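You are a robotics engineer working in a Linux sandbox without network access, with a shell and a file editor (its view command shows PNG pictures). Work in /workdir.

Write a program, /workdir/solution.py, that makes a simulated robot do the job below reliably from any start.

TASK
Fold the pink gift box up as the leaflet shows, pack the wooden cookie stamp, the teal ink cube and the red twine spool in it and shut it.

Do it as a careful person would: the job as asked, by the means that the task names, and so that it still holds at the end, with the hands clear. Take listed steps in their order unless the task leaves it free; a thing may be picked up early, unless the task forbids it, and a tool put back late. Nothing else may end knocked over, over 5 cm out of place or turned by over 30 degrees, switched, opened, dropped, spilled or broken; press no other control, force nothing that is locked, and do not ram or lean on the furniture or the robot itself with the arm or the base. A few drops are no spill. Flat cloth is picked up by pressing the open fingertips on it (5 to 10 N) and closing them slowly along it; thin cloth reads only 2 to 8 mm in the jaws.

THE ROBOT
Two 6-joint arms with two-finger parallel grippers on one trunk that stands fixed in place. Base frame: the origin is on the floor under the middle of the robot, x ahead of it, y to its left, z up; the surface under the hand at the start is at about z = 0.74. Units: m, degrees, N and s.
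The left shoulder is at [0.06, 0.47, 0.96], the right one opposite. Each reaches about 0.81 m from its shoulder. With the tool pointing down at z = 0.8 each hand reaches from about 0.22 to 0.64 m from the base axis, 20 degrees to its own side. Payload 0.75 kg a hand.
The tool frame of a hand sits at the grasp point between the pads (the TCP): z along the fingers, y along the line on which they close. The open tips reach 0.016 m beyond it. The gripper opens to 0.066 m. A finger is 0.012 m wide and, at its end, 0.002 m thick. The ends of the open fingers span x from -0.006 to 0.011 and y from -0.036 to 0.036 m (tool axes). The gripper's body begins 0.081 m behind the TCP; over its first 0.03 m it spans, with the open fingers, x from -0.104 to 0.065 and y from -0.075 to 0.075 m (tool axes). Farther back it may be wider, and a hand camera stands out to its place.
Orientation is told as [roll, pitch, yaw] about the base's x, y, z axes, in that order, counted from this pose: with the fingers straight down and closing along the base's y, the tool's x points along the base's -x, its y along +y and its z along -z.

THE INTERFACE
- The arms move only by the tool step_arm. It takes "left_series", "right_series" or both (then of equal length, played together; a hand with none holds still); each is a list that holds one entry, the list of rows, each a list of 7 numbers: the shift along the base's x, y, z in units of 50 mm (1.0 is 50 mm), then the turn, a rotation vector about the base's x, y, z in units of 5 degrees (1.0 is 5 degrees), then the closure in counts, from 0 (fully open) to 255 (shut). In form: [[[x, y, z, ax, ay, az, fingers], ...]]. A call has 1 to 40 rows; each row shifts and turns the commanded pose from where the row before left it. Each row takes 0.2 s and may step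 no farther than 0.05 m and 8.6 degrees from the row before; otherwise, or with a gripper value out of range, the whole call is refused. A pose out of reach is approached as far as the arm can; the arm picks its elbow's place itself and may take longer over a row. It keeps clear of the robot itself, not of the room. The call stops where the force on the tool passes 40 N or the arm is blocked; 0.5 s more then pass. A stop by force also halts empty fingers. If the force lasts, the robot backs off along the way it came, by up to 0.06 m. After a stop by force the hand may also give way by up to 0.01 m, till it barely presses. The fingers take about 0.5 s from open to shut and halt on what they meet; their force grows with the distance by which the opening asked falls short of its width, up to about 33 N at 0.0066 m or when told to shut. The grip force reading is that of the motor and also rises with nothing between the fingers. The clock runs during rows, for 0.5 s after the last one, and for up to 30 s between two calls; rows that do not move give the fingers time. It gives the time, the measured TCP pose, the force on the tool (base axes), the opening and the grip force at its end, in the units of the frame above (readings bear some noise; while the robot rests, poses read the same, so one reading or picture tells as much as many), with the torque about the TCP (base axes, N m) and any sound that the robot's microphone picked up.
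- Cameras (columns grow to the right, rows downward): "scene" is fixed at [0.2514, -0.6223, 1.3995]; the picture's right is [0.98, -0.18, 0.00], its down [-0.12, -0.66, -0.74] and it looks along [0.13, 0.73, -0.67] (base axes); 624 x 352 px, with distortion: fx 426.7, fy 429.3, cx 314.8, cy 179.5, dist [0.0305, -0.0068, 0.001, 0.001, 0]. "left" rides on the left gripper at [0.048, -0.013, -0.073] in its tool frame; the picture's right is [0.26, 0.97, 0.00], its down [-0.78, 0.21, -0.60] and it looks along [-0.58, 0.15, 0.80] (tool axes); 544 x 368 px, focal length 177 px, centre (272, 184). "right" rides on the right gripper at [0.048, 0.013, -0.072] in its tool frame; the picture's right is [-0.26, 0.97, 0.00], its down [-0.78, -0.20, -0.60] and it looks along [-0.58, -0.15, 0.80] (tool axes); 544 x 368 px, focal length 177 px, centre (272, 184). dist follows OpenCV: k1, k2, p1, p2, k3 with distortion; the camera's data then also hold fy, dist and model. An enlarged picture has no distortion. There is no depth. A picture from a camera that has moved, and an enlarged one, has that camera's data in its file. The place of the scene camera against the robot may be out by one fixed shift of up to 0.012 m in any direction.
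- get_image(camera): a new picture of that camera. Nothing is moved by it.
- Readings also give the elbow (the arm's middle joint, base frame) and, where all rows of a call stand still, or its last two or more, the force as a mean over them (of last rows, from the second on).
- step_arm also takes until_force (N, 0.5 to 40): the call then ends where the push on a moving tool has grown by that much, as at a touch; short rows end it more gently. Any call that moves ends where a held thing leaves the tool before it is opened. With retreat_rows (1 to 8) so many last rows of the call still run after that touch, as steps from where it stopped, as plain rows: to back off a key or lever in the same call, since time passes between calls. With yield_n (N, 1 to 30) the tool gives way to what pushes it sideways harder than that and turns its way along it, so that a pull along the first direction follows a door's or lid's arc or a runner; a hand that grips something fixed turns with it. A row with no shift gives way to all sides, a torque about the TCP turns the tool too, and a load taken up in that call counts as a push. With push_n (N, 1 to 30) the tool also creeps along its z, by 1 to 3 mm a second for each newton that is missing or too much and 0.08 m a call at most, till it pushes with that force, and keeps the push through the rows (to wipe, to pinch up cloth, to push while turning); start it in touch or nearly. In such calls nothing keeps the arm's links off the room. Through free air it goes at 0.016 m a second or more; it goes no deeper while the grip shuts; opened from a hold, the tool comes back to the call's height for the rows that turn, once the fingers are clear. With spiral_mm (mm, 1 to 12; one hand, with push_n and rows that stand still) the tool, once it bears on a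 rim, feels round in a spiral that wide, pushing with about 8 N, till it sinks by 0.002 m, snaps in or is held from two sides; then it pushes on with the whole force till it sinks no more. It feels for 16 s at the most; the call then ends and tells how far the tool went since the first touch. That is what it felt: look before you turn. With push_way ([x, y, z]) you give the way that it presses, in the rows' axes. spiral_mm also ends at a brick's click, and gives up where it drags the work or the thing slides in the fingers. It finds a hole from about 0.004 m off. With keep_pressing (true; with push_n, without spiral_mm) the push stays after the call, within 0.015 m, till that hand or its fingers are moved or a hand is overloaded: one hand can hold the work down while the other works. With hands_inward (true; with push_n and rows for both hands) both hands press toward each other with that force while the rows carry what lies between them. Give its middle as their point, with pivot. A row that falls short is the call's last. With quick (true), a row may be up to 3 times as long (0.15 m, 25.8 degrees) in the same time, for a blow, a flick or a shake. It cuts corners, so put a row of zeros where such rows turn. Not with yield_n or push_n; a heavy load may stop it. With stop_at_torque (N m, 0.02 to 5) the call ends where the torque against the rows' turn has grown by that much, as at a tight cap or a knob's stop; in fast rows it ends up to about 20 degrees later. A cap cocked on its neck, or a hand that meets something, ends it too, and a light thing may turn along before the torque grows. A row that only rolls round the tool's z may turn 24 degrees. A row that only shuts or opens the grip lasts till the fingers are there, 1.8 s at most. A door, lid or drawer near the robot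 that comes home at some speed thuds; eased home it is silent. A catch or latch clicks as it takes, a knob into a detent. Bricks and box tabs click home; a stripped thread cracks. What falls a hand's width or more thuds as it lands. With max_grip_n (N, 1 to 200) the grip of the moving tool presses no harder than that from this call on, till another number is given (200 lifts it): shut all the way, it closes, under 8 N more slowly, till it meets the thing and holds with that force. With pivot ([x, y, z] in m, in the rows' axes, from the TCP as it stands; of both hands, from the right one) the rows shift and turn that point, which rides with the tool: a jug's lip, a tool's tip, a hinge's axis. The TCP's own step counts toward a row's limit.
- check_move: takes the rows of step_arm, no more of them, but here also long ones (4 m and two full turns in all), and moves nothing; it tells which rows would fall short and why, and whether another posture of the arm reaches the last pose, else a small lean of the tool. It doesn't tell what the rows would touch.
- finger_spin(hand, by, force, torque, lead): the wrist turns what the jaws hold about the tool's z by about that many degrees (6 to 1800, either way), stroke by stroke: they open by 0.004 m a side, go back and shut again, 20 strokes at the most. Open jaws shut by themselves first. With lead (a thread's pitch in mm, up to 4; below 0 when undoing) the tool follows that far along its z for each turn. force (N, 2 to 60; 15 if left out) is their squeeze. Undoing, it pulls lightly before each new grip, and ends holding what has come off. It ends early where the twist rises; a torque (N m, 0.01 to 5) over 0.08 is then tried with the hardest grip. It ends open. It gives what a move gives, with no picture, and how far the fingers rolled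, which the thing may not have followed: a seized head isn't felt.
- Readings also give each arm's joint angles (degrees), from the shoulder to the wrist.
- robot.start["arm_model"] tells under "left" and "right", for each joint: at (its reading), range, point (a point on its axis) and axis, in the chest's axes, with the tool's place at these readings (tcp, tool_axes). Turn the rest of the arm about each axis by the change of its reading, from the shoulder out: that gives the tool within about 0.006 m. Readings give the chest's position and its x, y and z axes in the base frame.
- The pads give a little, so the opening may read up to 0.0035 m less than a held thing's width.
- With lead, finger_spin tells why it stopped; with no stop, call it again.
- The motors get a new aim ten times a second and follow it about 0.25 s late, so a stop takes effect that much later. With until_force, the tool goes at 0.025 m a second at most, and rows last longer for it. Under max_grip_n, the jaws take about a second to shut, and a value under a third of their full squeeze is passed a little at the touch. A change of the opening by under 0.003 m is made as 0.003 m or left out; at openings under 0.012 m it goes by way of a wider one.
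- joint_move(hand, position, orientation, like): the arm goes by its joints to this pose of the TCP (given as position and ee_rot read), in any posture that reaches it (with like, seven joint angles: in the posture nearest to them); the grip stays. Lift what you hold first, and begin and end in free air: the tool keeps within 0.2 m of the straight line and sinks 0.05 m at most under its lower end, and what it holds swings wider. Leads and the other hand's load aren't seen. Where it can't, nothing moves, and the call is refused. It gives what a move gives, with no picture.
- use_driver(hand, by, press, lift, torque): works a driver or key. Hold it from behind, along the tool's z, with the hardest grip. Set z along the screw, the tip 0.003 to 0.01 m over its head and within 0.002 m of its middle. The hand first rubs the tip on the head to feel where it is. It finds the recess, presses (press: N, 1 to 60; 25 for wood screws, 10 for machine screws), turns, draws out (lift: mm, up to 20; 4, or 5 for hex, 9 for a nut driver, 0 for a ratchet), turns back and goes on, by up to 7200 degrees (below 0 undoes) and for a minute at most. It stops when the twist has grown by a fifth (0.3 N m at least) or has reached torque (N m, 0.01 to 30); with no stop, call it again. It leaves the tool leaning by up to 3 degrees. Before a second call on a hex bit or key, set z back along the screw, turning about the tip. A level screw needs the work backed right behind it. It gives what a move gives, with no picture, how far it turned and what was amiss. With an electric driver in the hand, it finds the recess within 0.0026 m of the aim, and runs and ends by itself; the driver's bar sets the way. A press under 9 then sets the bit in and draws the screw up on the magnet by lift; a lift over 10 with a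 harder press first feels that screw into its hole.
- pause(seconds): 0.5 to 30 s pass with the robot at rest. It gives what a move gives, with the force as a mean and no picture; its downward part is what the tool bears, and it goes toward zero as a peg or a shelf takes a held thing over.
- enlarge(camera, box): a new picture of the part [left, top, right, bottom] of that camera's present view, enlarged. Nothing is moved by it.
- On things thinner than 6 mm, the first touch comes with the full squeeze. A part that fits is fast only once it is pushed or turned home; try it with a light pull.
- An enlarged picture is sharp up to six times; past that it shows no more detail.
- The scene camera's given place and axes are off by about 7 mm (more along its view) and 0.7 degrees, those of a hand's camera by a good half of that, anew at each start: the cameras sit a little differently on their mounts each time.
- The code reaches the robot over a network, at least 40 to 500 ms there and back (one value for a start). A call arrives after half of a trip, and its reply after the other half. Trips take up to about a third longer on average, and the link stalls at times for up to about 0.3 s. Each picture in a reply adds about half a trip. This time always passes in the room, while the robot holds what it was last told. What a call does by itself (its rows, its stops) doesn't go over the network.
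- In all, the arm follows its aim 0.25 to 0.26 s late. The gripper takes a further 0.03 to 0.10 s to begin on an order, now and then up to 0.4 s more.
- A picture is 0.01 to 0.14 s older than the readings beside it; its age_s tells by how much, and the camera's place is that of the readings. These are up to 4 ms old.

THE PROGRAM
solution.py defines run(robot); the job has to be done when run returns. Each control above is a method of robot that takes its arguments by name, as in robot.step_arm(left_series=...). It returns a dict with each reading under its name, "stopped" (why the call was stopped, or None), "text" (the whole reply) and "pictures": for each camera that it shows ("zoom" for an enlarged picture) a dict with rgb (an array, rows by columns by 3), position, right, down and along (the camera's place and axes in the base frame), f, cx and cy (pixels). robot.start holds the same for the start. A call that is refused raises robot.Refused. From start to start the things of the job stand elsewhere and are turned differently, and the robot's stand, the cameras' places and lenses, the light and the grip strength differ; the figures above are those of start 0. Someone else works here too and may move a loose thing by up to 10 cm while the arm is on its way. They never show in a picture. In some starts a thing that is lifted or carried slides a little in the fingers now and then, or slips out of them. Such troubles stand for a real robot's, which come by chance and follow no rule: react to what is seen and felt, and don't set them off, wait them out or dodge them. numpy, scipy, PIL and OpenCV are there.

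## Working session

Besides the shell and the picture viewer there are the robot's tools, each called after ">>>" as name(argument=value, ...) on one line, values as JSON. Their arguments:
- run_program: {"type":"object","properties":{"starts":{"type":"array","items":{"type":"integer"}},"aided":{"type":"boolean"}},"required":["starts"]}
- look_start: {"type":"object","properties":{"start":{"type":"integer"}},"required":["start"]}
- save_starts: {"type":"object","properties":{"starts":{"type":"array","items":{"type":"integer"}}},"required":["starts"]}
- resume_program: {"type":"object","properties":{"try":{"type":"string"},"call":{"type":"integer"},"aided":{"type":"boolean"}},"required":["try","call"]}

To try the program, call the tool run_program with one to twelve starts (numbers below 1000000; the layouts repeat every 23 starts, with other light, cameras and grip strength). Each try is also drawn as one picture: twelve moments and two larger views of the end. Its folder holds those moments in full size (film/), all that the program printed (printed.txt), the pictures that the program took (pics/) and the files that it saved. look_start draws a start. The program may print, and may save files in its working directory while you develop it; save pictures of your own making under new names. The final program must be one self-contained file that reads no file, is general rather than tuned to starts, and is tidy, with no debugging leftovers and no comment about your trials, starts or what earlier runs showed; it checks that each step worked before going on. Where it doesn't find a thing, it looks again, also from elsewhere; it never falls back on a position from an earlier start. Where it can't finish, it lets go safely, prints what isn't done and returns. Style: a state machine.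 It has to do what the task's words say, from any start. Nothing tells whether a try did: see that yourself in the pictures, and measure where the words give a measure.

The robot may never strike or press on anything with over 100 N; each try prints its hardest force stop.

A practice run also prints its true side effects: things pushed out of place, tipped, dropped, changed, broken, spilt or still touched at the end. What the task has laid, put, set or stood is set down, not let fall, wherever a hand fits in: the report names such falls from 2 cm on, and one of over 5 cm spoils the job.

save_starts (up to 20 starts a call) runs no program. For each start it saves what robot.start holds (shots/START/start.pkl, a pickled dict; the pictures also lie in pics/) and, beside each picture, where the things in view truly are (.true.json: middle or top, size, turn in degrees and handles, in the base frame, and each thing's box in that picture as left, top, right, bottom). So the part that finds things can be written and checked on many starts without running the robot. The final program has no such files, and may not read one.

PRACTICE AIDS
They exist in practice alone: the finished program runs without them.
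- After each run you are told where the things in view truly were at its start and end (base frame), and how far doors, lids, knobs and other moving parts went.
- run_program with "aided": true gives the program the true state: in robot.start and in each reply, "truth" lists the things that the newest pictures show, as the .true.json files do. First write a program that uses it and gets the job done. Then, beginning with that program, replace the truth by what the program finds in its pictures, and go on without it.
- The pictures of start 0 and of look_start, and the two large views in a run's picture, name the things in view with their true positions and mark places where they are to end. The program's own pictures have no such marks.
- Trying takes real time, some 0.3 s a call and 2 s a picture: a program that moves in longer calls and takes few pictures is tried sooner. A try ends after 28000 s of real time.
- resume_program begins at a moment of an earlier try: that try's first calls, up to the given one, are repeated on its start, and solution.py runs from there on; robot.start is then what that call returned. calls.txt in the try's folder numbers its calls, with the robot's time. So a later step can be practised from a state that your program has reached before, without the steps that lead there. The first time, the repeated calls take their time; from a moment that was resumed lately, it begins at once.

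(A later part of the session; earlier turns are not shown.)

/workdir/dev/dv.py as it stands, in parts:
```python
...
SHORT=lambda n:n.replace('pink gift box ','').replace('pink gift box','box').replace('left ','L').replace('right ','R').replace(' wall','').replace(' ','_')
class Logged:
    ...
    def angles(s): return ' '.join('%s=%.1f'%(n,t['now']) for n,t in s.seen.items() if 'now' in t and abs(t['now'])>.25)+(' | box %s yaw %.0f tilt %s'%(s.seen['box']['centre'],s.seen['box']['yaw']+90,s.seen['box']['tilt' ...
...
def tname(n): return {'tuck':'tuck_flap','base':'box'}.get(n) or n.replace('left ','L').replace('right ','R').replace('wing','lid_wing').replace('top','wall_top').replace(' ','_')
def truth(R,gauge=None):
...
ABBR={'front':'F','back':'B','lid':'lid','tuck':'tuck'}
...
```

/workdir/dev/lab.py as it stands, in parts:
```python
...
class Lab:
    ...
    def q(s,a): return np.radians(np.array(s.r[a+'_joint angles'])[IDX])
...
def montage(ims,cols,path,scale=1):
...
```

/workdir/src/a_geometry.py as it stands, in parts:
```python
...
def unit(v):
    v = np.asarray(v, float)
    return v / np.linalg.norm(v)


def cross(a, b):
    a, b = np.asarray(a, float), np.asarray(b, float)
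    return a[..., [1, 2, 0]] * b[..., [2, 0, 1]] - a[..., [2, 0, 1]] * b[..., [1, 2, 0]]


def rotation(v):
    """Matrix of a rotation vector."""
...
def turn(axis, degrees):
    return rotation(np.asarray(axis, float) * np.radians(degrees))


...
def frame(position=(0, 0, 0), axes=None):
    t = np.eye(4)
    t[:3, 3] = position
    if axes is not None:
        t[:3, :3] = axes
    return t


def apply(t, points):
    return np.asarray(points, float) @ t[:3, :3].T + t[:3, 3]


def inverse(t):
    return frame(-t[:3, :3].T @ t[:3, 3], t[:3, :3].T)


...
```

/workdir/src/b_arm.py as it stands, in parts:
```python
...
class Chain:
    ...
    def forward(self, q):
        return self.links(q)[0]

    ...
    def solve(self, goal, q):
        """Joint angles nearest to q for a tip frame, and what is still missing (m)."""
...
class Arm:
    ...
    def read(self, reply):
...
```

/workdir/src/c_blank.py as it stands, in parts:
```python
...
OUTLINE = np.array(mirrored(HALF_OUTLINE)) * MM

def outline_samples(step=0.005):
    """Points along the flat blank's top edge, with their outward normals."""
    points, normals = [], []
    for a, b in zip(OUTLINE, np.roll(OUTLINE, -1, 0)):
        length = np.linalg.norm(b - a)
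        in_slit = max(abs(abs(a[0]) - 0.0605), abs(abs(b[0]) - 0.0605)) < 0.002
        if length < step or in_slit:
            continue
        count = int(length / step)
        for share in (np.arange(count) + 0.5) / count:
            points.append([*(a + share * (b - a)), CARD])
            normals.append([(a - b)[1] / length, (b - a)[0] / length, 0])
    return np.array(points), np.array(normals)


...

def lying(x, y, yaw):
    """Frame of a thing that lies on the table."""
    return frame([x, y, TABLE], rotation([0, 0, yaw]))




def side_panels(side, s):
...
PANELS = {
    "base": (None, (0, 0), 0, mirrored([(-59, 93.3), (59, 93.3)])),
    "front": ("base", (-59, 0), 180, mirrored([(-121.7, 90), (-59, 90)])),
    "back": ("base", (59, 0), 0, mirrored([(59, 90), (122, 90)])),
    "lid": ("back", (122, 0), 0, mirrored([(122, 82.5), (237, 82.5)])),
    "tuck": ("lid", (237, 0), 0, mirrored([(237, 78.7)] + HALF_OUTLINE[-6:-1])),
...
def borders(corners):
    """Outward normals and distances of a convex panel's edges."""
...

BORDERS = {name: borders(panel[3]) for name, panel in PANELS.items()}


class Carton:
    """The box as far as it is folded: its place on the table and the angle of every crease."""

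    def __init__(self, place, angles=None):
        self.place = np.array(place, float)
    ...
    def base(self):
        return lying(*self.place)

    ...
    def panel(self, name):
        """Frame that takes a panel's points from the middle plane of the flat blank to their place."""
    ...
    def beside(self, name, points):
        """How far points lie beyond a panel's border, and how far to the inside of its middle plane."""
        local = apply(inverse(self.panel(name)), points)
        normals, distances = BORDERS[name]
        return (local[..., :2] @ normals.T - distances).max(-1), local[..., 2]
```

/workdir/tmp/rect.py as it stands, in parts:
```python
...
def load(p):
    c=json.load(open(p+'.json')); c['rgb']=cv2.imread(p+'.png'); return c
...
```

```bash
cd /workdir; python3 - <<'E'
import sys; sys.path.insert(0,'/workdir/dev')
from dv import *
ims=[]
for s in range(20):
    st=pickle.load(open(f'shots/{s}/start.pkl','rb')); p=st['pictures']['scene']; ims.append(p['rgb'])
    T={SHORT(t['name']):t for t in json.load(open(glob.glob(f'shots/{s}/pics/*scene.true.json')[0]))} if 0 else None
    print(s,p['position'],p['along'],p['f'],p['rgb'].shape[:2],'L',np.round(st['left_position'],2),'R',np.round(st['right_position'],2),np.round(st['chest position'],3))
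montage(ims,4,'/workdir/tmp/a.png',.72)
for d in sorted(glob.glob('runs/*/log.pkl')):
    log=pickle.load(open(d,'rb')); z=[(l[1],l[2]['pictures']['zoom']) for l in log if 'zoom' in l[2].get('pictures',{})]
    if z: print(d,z[0][0],{k:v for k,v in z[0][1].items() if k!='rgb'},z[0][1]['rgb'].shape); break
E
```

```text
0 [ 0.25 -0.62  1.4 ] [ 0.13  0.73 -0.67] 426.7 (352, 624) L [0.32 0.15 1.02] R [ 0.38 -0.18  0.99] [0.   0.   0.96]
1 [-0.09 -0.31  1.61] [ 0.47  0.4  -0.79] 412.8 (352, 624) L [0.29 0.04 1.04] R [ 0.36 -0.21  0.97] [-0.   -0.    0.96]
2 [0.22 0.82 1.41] [ 0.19 -0.71 -0.68] 365.7 (352, 624) L [0.44 0.31 0.97] R [ 0.28 -0.06  1.05] [-0.   -0.    0.96]
3 [0.48 0.85 1.42] [-0.01 -0.75 -0.66] 377.8 (352, 624) L [0.34 0.24 0.98] R [ 0.35 -0.06  1.01] [-0.    0.    0.96]
4 [-0.14 -1.05  2.14] [ 0.26  0.61 -0.75] 472.6 (352, 624) L [ 0.29 -0.    0.94] R [ 0.35 -0.3   1.02] [0.   0.   0.96]
5 [0.06 1.13 1.47] [ 0.33 -0.77 -0.55] 472.6 (352, 624) L [0.36 0.28 0.98] R [ 0.34 -0.1   1.01] [-0.    0.    0.96]
6 [0.28 0.84 1.38] [ 0.21 -0.75 -0.63] 346.9 (352, 624) L [0.35 0.22 0.97] R [ 0.34 -0.08  0.99] [ 0.   -0.    0.96]
7 [0.3  0.82 1.33] [ 0.13 -0.79 -0.6 ] 368.7 (352, 624) L [0.32 0.16 1.06] R [ 0.34 -0.1   0.97] [-0.   -0.    0.96]
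8 [-0.37 -0.92  2.1 ] [ 0.45  0.53 -0.72] 472.6 (352, 624) L [0.35 0.02 1.02] R [ 0.34 -0.34  1.08] [-0.   -0.    0.96]
9 [0.19 0.66 1.49] [ 0.38 -0.57 -0.73] 303.0 (352, 624) L [0.28 0.08 1.06] R [ 0.37 -0.2   1.03] [-0.    0.    0.96]
10 [-0.03 -0.26  1.61] [ 0.41  0.37 -0.84] 326.3 (352, 624) L [0.33 0.12 1.03] R [ 0.42 -0.24  1.  ] [-0.   -0.    0.96]
11 [ 0.09 -0.72  1.8 ] [ 0.19  0.63 -0.76] 472.6 (352, 624) L [0.37 0.19 1.02] R [ 0.33 -0.12  0.99] [0.   0.   0.96]
12 [0.26 0.83 1.41] [ 0.19 -0.76 -0.62] 408.0 (352, 624) L [0.32 0.16 1.03] R [ 0.37 -0.2   1.02] [-0.   -0.    0.96]
13 [ 0.05 -0.54  1.85] [ 0.29  0.48 -0.83] 472.6 (352, 624) L [0.33 0.12 1.04] R [ 0.31 -0.17  1.06] [-0.   -0.    0.96]
14 [-0.2  -0.38  1.36] [ 0.66  0.53 -0.54] 472.6 (352, 624) L [0.31 0.17 1.07] R [ 0.39 -0.15  0.97] [ 0.   -0.    0.96]
15 [ 0.22 -0.34  1.58] [ 0.16  0.53 -0.83] 400.5 (352, 624) L [0.43 0.23 0.98] R [ 0.34 -0.09  0.98] [-0.   -0.    0.96]
16 [ 0.22 -0.41  1.64] [ 0.19  0.47 -0.86] 379.0 (352, 624) L [0.33 0.14 1.04] R [ 0.31 -0.17  1.04] [ 0.   -0.    0.96]
17 [-0.07 -0.73  2.04] [ 0.31  0.45 -0.84] 417.5 (352, 624) L [0.39 0.26 0.97] R [ 0.35 -0.68  0.99] [-0.    0.    0.96]
18 [ 0.05 -1.    2.2 ] [ 0.2   0.56 -0.8 ] 472.6 (352, 624) L [0.29 0.01 1.06] R [ 0.32 -0.32  1.04] [0.   0.   0.96]
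19 [-0.04 -0.84  2.15] [ 0.26  0.58 -0.78] 472.6 (352, 624) L [0.31 0.17 1.06] R [ 0.28 -0.09  1.06] [ 0.   -0.    0.96]
runs/005_start7/log.pkl {'camera': 'scene', 'box': [173.65489416015367, 74.03834286388125, 481.4063134030992, 247.64170756503]} {'position': array([0.3 , 0.82, 1.33]), 'right': array([-0.99, -0.16,  0.  ]), 'down': array([-0.1 ,  0.59, -0.8 ]), 'along': array([ 0.13, -0.79, -0.6 ]), 'f': 749.8, 'cx': 286.7, 'cy': 212.7, 'age_s': 0.07} (350, 624, 3)
```

View /workdir/tmp/a.png

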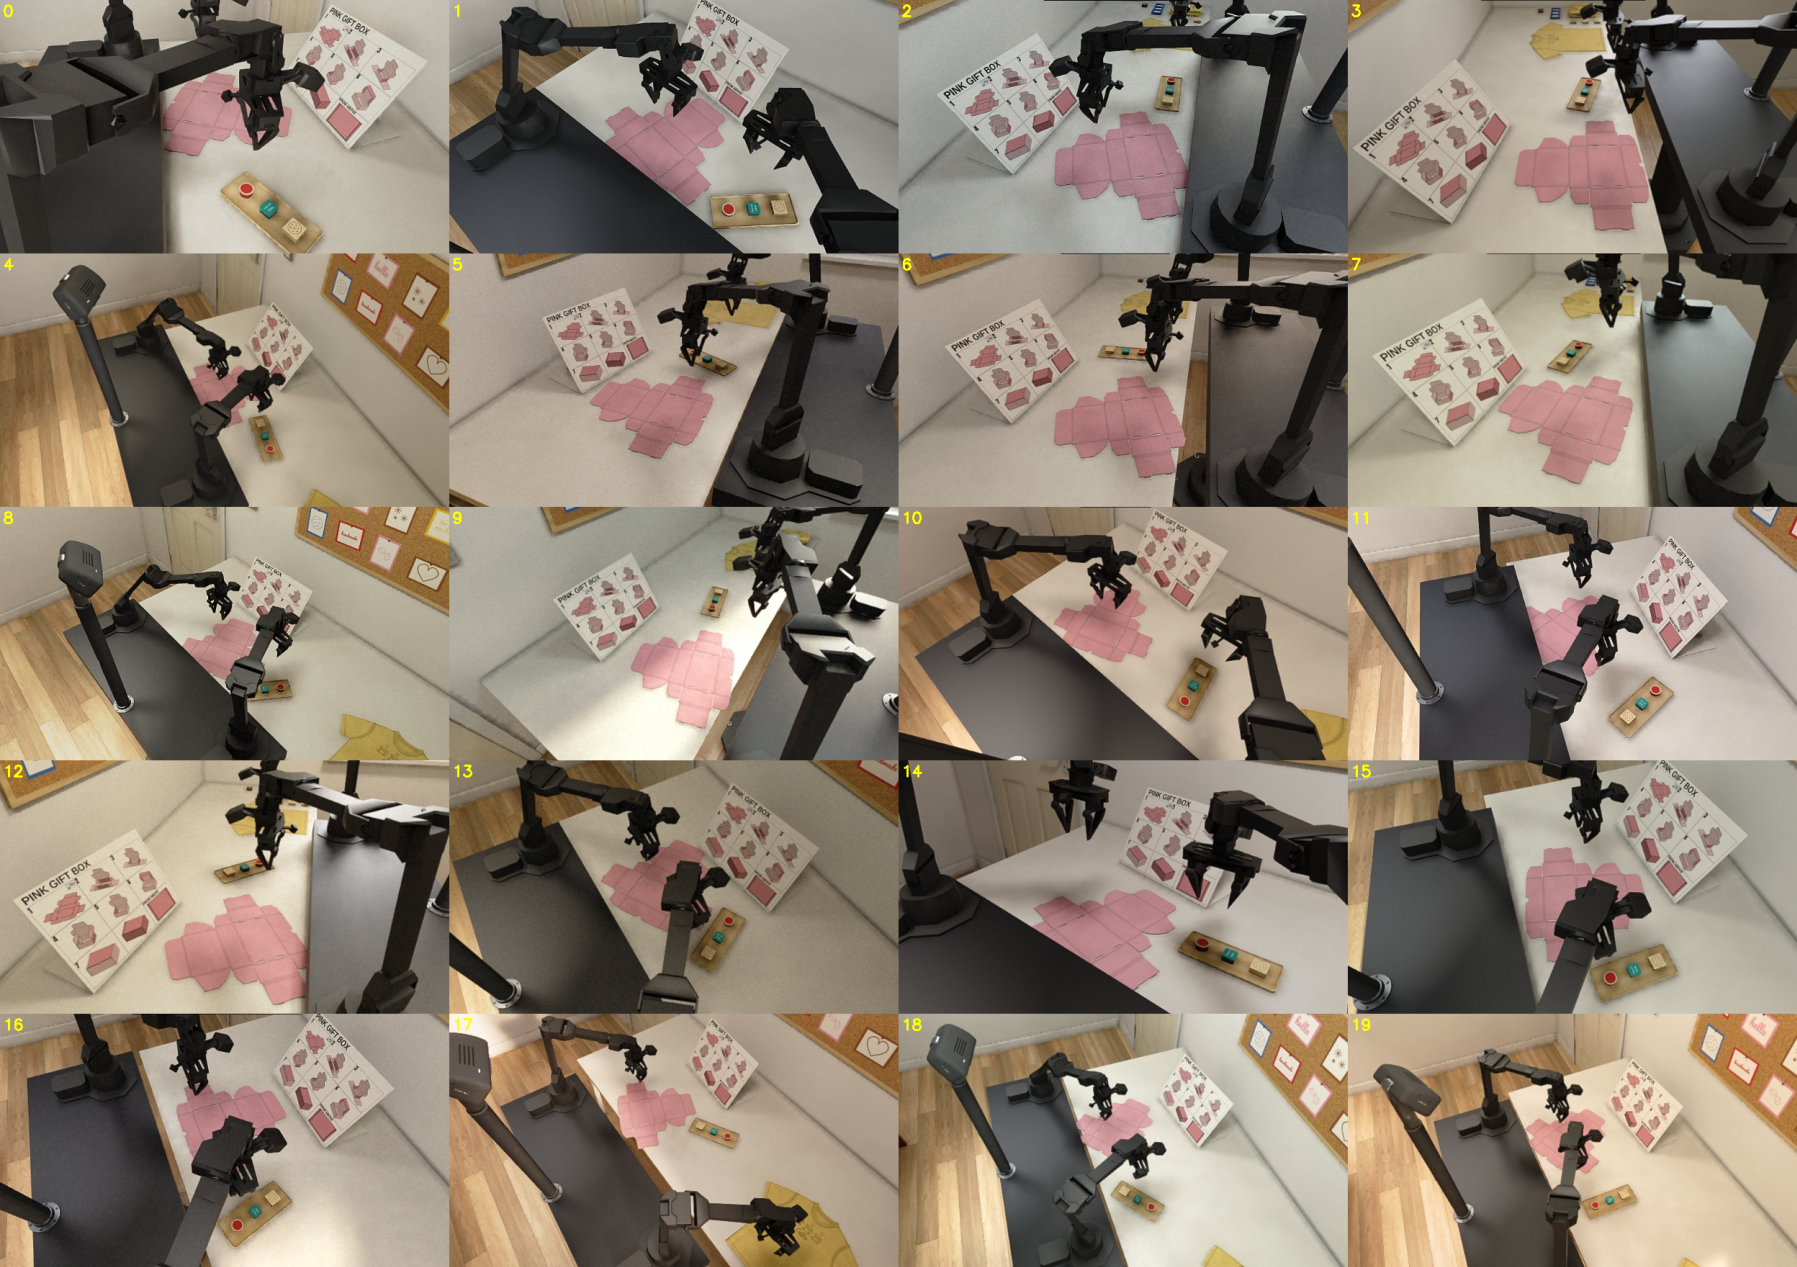

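```bash
cd /workdir; cp src/d_vision.py tmp/d_vision_old.py; cp src/c_blank.py tmp/c_blank_old.py; python3 - <<'E'
p='/workdir/src/c_blank.py'; s=open(p).read()
a=s.index('def outline_samples'); b=s.index('def lying')
s=s[:a]+s[b:]
s=s.replace("    return frame([x, y, TABLE], rotation([0, 0, yaw]))\n\n\n\n","    return frame([x, y, TABLE], rotation([0, 0, yaw]))\n\n")
s=s.replace('''BORDERS = {name: borders(panel[3]) for name, panel in PANELS.items()}
''','''BORDERS = {name: borders(panel[3]) for name, panel in PANELS.items()}


def family(name):
    """A panel and all that hang on it."""
    return [name] + [kin for child, panel in PANELS.items() if panel[0] == name for kin in family(child)]
''')
s+='''

def rim_samples(step=0.004):
    """Points on the cut edges and creases of the flat blank: their panels, places, outward normals, and which are cut."""
    def between(a, b):
        count = int(np.linalg.norm(b - a) / step)
        return [np.r_[a + (k + 0.5) / count * (b - a), 0] for k in range(count)]

    flat, samples = Carton((0, 0, 0)), []
    for a, b in zip(OUTLINE, np.roll(OUTLINE, -1, 0)):
        for point in between(a, b):
            owner = np.argmin([flat.beside(name, point)[0] for name in PANELS])
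            samples.append((owner, point, cross(Z, unit(np.r_[b - a, 0])), True))
    for owner, (name, (parent, spot, heading, corners)) in enumerate(PANELS.items()):
        if parent:
            outward = turn(Z, heading) @ X
            ends = sorted(np.array(corners) * MM, key=lambda corner: corner @ outward[:2])[:2]
            for point, s in product(between(*ends), (1, -1)):
                point = point + (np.r_[spot, 0] * MM - point) @ outward * outward
                samples.append((owner, point, s * outward, False))
    return [np.array(column) for column in zip(*samples)]


RIM_PANELS, RIM_POINTS, RIM_NORMALS, RIM_CUT = rim_samples()
'''
open(p,'w').write(s)
E
cat > src/d_vision.py <<'E'


class View:
    """A picture with its camera; a hand's view keeps the arm's reading for later correction."""

    def __init__(self, picture, arm=None):
        self.rgb = picture["rgb"].astype(np.float32)
        self.focal = np.array([picture["f"], picture.get("fy", picture["f"])])
        self.centre = np.array([picture["cx"], picture["cy"]]) - 0.5
        self.dist = picture.get("dist", np.zeros(5))
        axes = np.column_stack([picture["right"], picture["down"], picture["along"]])
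        self.pose = frame(picture["position"], Rotation.from_matrix(axes).as_matrix())
        self.arm = arm
        if arm:
            self.q = arm.q.copy()
            self.seat = inverse(arm.chain.forward(self.q)) @ self.pose
            self.pose = self.corrected(arm.offset, arm.mount)
        self.white = self.table_colour()
        self.colour = cv2.GaussianBlur(self.rgb, (0, 0), 0.6) / self.white
        red, green, blue = self.colour.transpose(2, 0, 1)
        self.pink = np.clip((red + 0.8 * blue - 1.8 * green) / (red + green + blue + 0.1) / 0.115, -0.15, 1)
        dark = cv2.morphologyEx((red < 0.36).astype(np.uint8), cv2.MORPH_OPEN, np.ones((5, 5)))
        self.blind = cv2.dilate(cv2.morphologyEx(dark, cv2.MORPH_CLOSE, np.ones((11, 11))), np.ones((7, 7)))

    def table_colour(self):
        pixels = self.rgb[::4, ::4].reshape(-1, 3) + 1
        red, green, blue = pixels.T
        pale = (green > 90) & (red < 1.18 * green) & (red > 0.95 * green) & (blue > 0.76 * green) & (red < 252)
        return np.median(pixels[pale], 0) if pale.sum() > 200 else np.array([195, 184, 166], np.float32)

    def corrected(self, offset, mount):
        seat = frame(self.seat[:3, 3] + mount[:3], rotation(mount[3:]) @ self.seat[:3, :3])
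        return self.arm.chain.forward(self.q + offset) @ seat

    def project(self, points, pose=None):
        """Pixels of points in the base frame."""
        pose = self.pose if pose is None else pose
        local = (points - pose[:3, 3]) @ pose[:3, :3]
        flat = local[..., :2] / np.maximum(local[..., 2:], 1e-3)
        r2 = np.minimum((flat ** 2).sum(-1, keepdims=True), 2.0)
        return self.centre + self.focal * flat * (1 + self.dist[0] * r2 + self.dist[1] * r2 ** 2)

    def sample(self, image, pixels, outside=0.0):
        return map_coordinates(image, [pixels[..., 1], pixels[..., 0]], np.float32, order=1, cval=outside)

    def shows(self, pixels):
        return self.sample(self.blind, pixels, 1) < 0.5


def units(vectors):
    return vectors / (np.linalg.norm(vectors, axis=-1, keepdims=True) + 1e-12)


def dots(a, b):
    return (a * b).sum(-1)


def first_hits(carton, eye, points):
    """How far beyond each point the line of sight through it first meets the box."""
    shares = np.full(len(points), np.inf)
    for name, (normals, distances) in BORDERS.items():
        back = inverse(carton.panel(name))
        start, way = apply(back, eye), (points - eye) @ back[:3, :3].T
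        share = -start[2] / (way[:, 2] + 1e-12)
        inside = ((start[:2] + share[:, None] * way[:, :2]) @ normals.T - distances).max(1) < 0
        shares = np.where(inside & (share > 0), np.minimum(share, shares), shares)
    return (shares - 1) * np.linalg.norm(points - eye, axis=1)


class Rims:
    """The borders at which a view should show the box's pink ending: against the room, or at the pale cut edge."""

    def __init__(self, view, carton, pose=None, names=PANELS):
        self.view, pose = view, view.pose if pose is None else pose
        eye, chosen = pose[:3, 3], np.isin(RIM_PANELS, [list(PANELS).index(name) for name in names])
        self.panels, self.local, cut = RIM_PANELS[chosen], RIM_POINTS[chosen], RIM_CUT[chosen]
        axes = np.array([carton.panel(name)[:3, :3] for name in PANELS])[self.panels]
        points, normals, faces = self.points(carton), dots(axes, RIM_NORMALS[chosen, None]), axes[..., 2]
        sight, tangents = units(eye - points), cross(faces, normals)
        across = units(cross(sight, tangents))
        across *= np.sign(dots(across, normals))[:, None]
        shift = np.where(cut[:, None], np.sign(dots(faces, sight))[:, None] * faces, across) * CARD / 2
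        points = points + shift
        depth = (points - eye) @ pose[:3, 2]
        pixel = depth[:, None] / view.focal[0]
        strip = cut * (dots(normals, sight) > 0) * np.abs(dots(faces, across)) * CARD
        rays = np.concatenate([points, points - 2 * pixel * across, points + (2.5 * pixel + strip[:, None]) * across])
        here, inside, outside = first_hits(carton, eye, rays).reshape(3, -1)
        pixels = view.project(points, pose)
        along = view.project(points + 1e-4 * tangents, pose) - pixels
        out = units(along[:, ::-1] * [1, -1])
        out *= np.sign(dots(view.project(points + 1e-4 * across, pose) - pixels, out))[:, None]
        good = (depth > 0.03) & (here > -0.004) & np.isfinite(inside) & view.shows(pixels)
        good &= np.isinf(outside) | (strip > 1.3 * pixel[:, 0])
        self.local = self.local + dots(axes.transpose(0, 2, 1), shift[:, None])
        self.pixels, self.out, self.across = pixels, out, across
        self.keep(good)

    def keep(self, chosen):
        for name in ("panels", "local", "pixels", "out", "across"):
            setattr(self, name, getattr(self, name)[chosen])

    def points(self, carton):
        frames = np.array([carton.panel(name) for name in PANELS])[self.panels]
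        return dots(frames[:, :3, :3], self.local[:, None]) + frames[:, :3, 3]

    def drops(self, reach):
        """Pixel offsets across the borders, and how much the pink falls off at each."""
        steps = np.arange(-reach - 2.5, reach + 2.6, 0.5)
        line = self.pixels[:, None] + self.out[:, None] * steps[:, None]
        pink = self.view.sample(self.view.pink, line)
        return steps[3:-3], (pink[:, :-6] - pink[:, 6:]) * self.view.shows(line[:, 3:-3])

    def support(self, reach=1.5):
        """For each point, from 0 to 1, how well the picture bears it out."""
        steps, drops = self.drops(reach)
        return np.clip(drops[:, np.abs(steps) <= reach].max(1) / 0.4, 0, 1)

    def snap(self, reach):
        """Move the pixels to the borders that the picture shows nearby, and drop those without one."""
        steps, drops = self.drops(reach)
        rows = np.arange(len(drops))[:, None]
        best = 2 + (np.minimum(drops, 0.6) * np.exp(-(steps / (2 * reach)) ** 2))[:, 2:-2].argmax(1)
        near = np.clip(best[:, None] + np.arange(-4, 5), 0, len(steps) - 1)
        peak = drops[rows, near].max(1)
        weights = np.maximum(drops[rows, near] - 0.4 * peak[:, None], 1e-6)
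        self.pixels = self.pixels + self.out * (dots(weights, steps[near]) / weights.sum(1))[:, None]
        self.keep(peak > 0.25)
        return self

    def misses(self, carton, pose):
        return dots(self.view.project(self.points(carton), pose) - self.pixels, self.out)


def robust_fit(residuals, start, spread, scale, rounds=6, prior=None):
    """Gauss-Newton with outlier weights and a prior of the given spread."""
    x = np.array(start, float)
    prior = x.copy() if prior is None else prior
    for _ in range(rounds):
        miss = residuals(x)
        jac = np.column_stack([(residuals(x + 1e-5 * e) - miss) / 1e-5 for e in np.eye(len(x))])
        weight = 1 / (1 + (miss / scale) ** 2) / scale ** 2
        normal = jac.T @ (jac * weight[:, None]) + np.diag(1 / spread ** 2)
        x -= np.linalg.solve(normal, jac.T @ (weight * miss) + (x - prior) / spread ** 2)
    return x


def drifted(pose, drift):
    return frame(pose[:3, 3] + drift[:3], rotation(drift[3:]) @ pose[:3, :3])


def lock_on(view, carton):
    """The borders of the flat blank in one view, found by letting its camera drift toward them."""
    drift = np.zeros(6)
    for reach in (24, 14, 7, 3):
        rims = Rims(view, carton, drifted(view.pose, drift)).snap(reach)
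        if len(rims.pixels) < 25:
            return None
        drift = robust_fit(lambda x: rims.misses(carton, drifted(view.pose, x)), drift,
                           np.r_[[0.004] * 3, [0.03] * 3], max(0.5, reach / 4), 4, np.zeros(6))
    return rims if np.median(np.abs(rims.misses(carton, drifted(view.pose, drift)))) < 0.5 else None


def calibrate(arms, found, place):
    """Fit joint offsets, camera mounts and the blank's place to its borders in many views; gives place and misfit."""
    slot = {arm: 3 + 13 * k for k, arm in enumerate(arms)}
    x = np.concatenate([place] + [np.r_[arm.offset, arm.mount, 0] for arm in arms])
    prior = np.r_[place, np.zeros(13 * len(arms))]
    per_arm = np.r_[np.radians([0.5, 0.5, 0.5, 2, 2, 2]), [0.004] * 3, np.radians([0.4] * 3), 0.5]
    spread = np.concatenate([[0.05, 0.05, 0.2]] + [per_arm] * len(arms))

    def misses(x):
        blank, own = Carton(x[:3]), {arm: x[first:] for arm, first in slot.items()}
        return np.concatenate([rims.misses(blank, rims.view.corrected(*own[rims.view.arm][:12].reshape(2, 6)))
                               + own[rims.view.arm][12] for rims in found])

    for scale in (8, 2, 0.8):
        x = robust_fit(misses, x, spread, scale, 3, prior)
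    for arm, first in slot.items():
        offset, arm.mount = x[first:first + 12].reshape(2, 6)
        arm.aim, arm.offset = arm.aim + offset - arm.offset, offset
    return x[:3], np.median(np.abs(misses(x)))


def sweep(views, carton, names, span, spin, step):
    """The place, within a span (m) and a spin (degrees), at which the pink in some views suits the box best."""
    shifts, yaws = np.arange(-span, span + 1e-6, step), np.arange(-spin, spin + 1e-6, 300 * step)
    grid = np.array(list(product(shifts, shifts, [0])))
    scores = np.zeros((len(yaws), len(grid)))
    for view in views:
        unblind, view.blind = view.blind, 0 * view.blind
        rims = Rims(view, carton, names=names)
        view.blind = unblind
        rims.keep(slice(None, None, 3))
        points, evidence = rims.points(carton) - carton.base[:3, 3], np.where(view.blind, 0, view.pink - 0.45)
        for k, yaw in enumerate(yaws):
            for s in (1, -1):
                probes = (points - s * 0.7 * step * rims.across) @ turn(Z, yaw).T + carton.base[:3, 3]
                scores[k] += s * view.sample(evidence, view.project(probes + grid[:, None])).sum(1)
    k, best = np.unravel_index(scores.argmax(), scores.shape)
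    return Carton(carton.place + [*grid[best, :2], np.radians(yaws[k])], carton.angles)


def scan(views, carton, name, angles, names):
    """The box with one crease at that of some angles which the borders of the named panels bear out best."""
    def score(angle):
        bent = carton.bent({name: angle})
        return sum((Rims(view, bent, names=names).support(2) - 0.45).sum() for view in views)

    expected = carton.angles[name]
    return carton.bent({name: max(angles, key=lambda angle: score(angle) - abs(angle - expected) / 30)})


def refine(views, carton, names, reaches):
    """Fit the place and the angles of the named panels to their borders; each camera may be a little off."""
    free = [name for name in names if name != "base"]
    prior = np.r_[carton.place, [carton.angles[name] for name in free], np.zeros(3 * len(views))]
    spread = np.r_[0.004, 0.004, 0.03, [PLAY.get(name.split()[-1], 1.5) for name in free], [0.0002] * 3 * len(views)]

    def state(x):
        poses = [frame(drift) @ view.pose for view, drift in zip(views, x[3 + len(free):].reshape(-1, 3))]
        return Carton(x[:3], carton.angles | dict(zip(free, x[3:]))), poses

    def misses(x):
        box, poses = state(x)
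        return np.concatenate([rims.misses(box, pose) for rims, pose in zip(found, poses)])

    x = prior
    for reach in reaches:
        box, poses = state(x)
        found = [Rims(view, box, pose, names).snap(reach) for view, pose in zip(views, poses)]
        x = robust_fit(misses, x, spread, max(0.7, reach / 3), 3, prior)
    return state(x)[0]


PLAY = {"outer": 0.7, "top": 0.3, "inner": 0.3, "lid": 0.7}


def agreement(views, carton, names=PANELS):
    """The share of the named panels' borders that the views bear out, and how many points they could show."""
    support = np.concatenate([Rims(view, carton, names=names).support(2) for view in views])
    return support.sum() / max(len(support), 1), len(support)
E
cat > dev/vt.py <<'E'
"""Vision test helpers: views and true cartons from the logs."""
import sys; sys.path.insert(0,'/workdir/dev')
from dv import *
class RR:
    def __init__(s): s.T={}; s.seen={}
def samples(run):
    """groups of consecutive pictures: (call, views by camera, true carton, names seen)"""
    d=glob.glob('/workdir/runs/%03d_*'%run)[0]; S,E=pickle.load(open(d+'/states.pkl','rb')); log=pickle.load(open(d+'/log.pkl','rb')); n0=min(S)-1
    out=[]; cur=None
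    for n in sorted(S):
        name,kw,r=log[n-n0]
        if name in('get_image','enlarge'):
            arms,T=pickle.loads(S[n]); cam=kw['camera']
            if cur is None: cur=dict(views=[],seen={})
            cur['views'].append((cam,View(r['pictures'][cam if name=='get_image' else 'zoom'],arms.get(cam)))); cur['seen'].update({SHORT(t['name']):t for t in r.get('truth',[])}); cur['T']=T; cur['n']=n
        elif cur: out.append(cur); cur=None
    if cur: out.append(cur)
    for c in out:
        R=RR(); R.T={**c['T'],**c['seen']}; R.seen=c['seen']; c['car']=truth(R,E.get('G')) if 'box' in R.T else None
    return out
def draw(view,car,scale=2,names=PANELS):
    im=cv2.resize((255*(view.rgb/255)**.75).astype(np.uint8),None,fx=scale,fy=scale,interpolation=cv2.INTER_CUBIC); r=Rims(view,car,names=names)
    for p,s in zip(r.pixels,r.support(2)): cv2.circle(im,tuple(np.round((p+.5)*scale-.5).astype(int).tolist()),1,(0,160,0) if s>.6 else (0,0,255),-1)
    return im
def diff(c,t,seen=None,tol=2):
    e=(c.place-t.place)*[1e3,1e3,57.3]; e[2]=(e[2]+180)%360-180
    return '%.1f %.1f %.1f '%tuple(e)+' '.join('%s%.0f:%+.0f'%(ABBR[n],t.angles[n],c.angles[n]-t.angles[n]) for n in ABBR if abs(c.angles[n]-t.angles[n])>tol and (seen is None or tname(n) in seen))
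E
cat > tmp/v1.py <<'E'
import sys; sys.path.insert(0,'/workdir/dev')
from vt import *
print(len(RIM_POINTS)); ims=[]
for run,idx in((65,(0,4,6)),(50,(0,2,-1)),(57,(0,-1))):
    G=samples(run)
    for i in idx:
        g=G[i]; v=dict(g['views']).get('left') or g['views'][0][1]; t=time.time(); a=agreement([v],g['car']); print(run,g['n'],a,'%.3f'%(time.time()-t)); ims.append(draw(v,g['car']))
montage(ims,3,'/workdir/tmp/a.png',.6)
E
python3 tmp/v1.py
```

```text
1394
65 177 (np.float32(0.9746987), 70) 0.010
65 207 (np.float32(0.98916006), 136) 0.009
65 218 (np.float32(0.97265315), 297) 0.011
50 288 (np.float32(0.7435456), 202) 0.010
50 310 (np.float32(0.95945233), 215) 0.009
50 383 (np.float32(0.39611953), 39) 0.009
57 384 (np.float32(0.33535013), 263) 0.010
57 492 (np.float32(0.7269684), 230) 0.009
```

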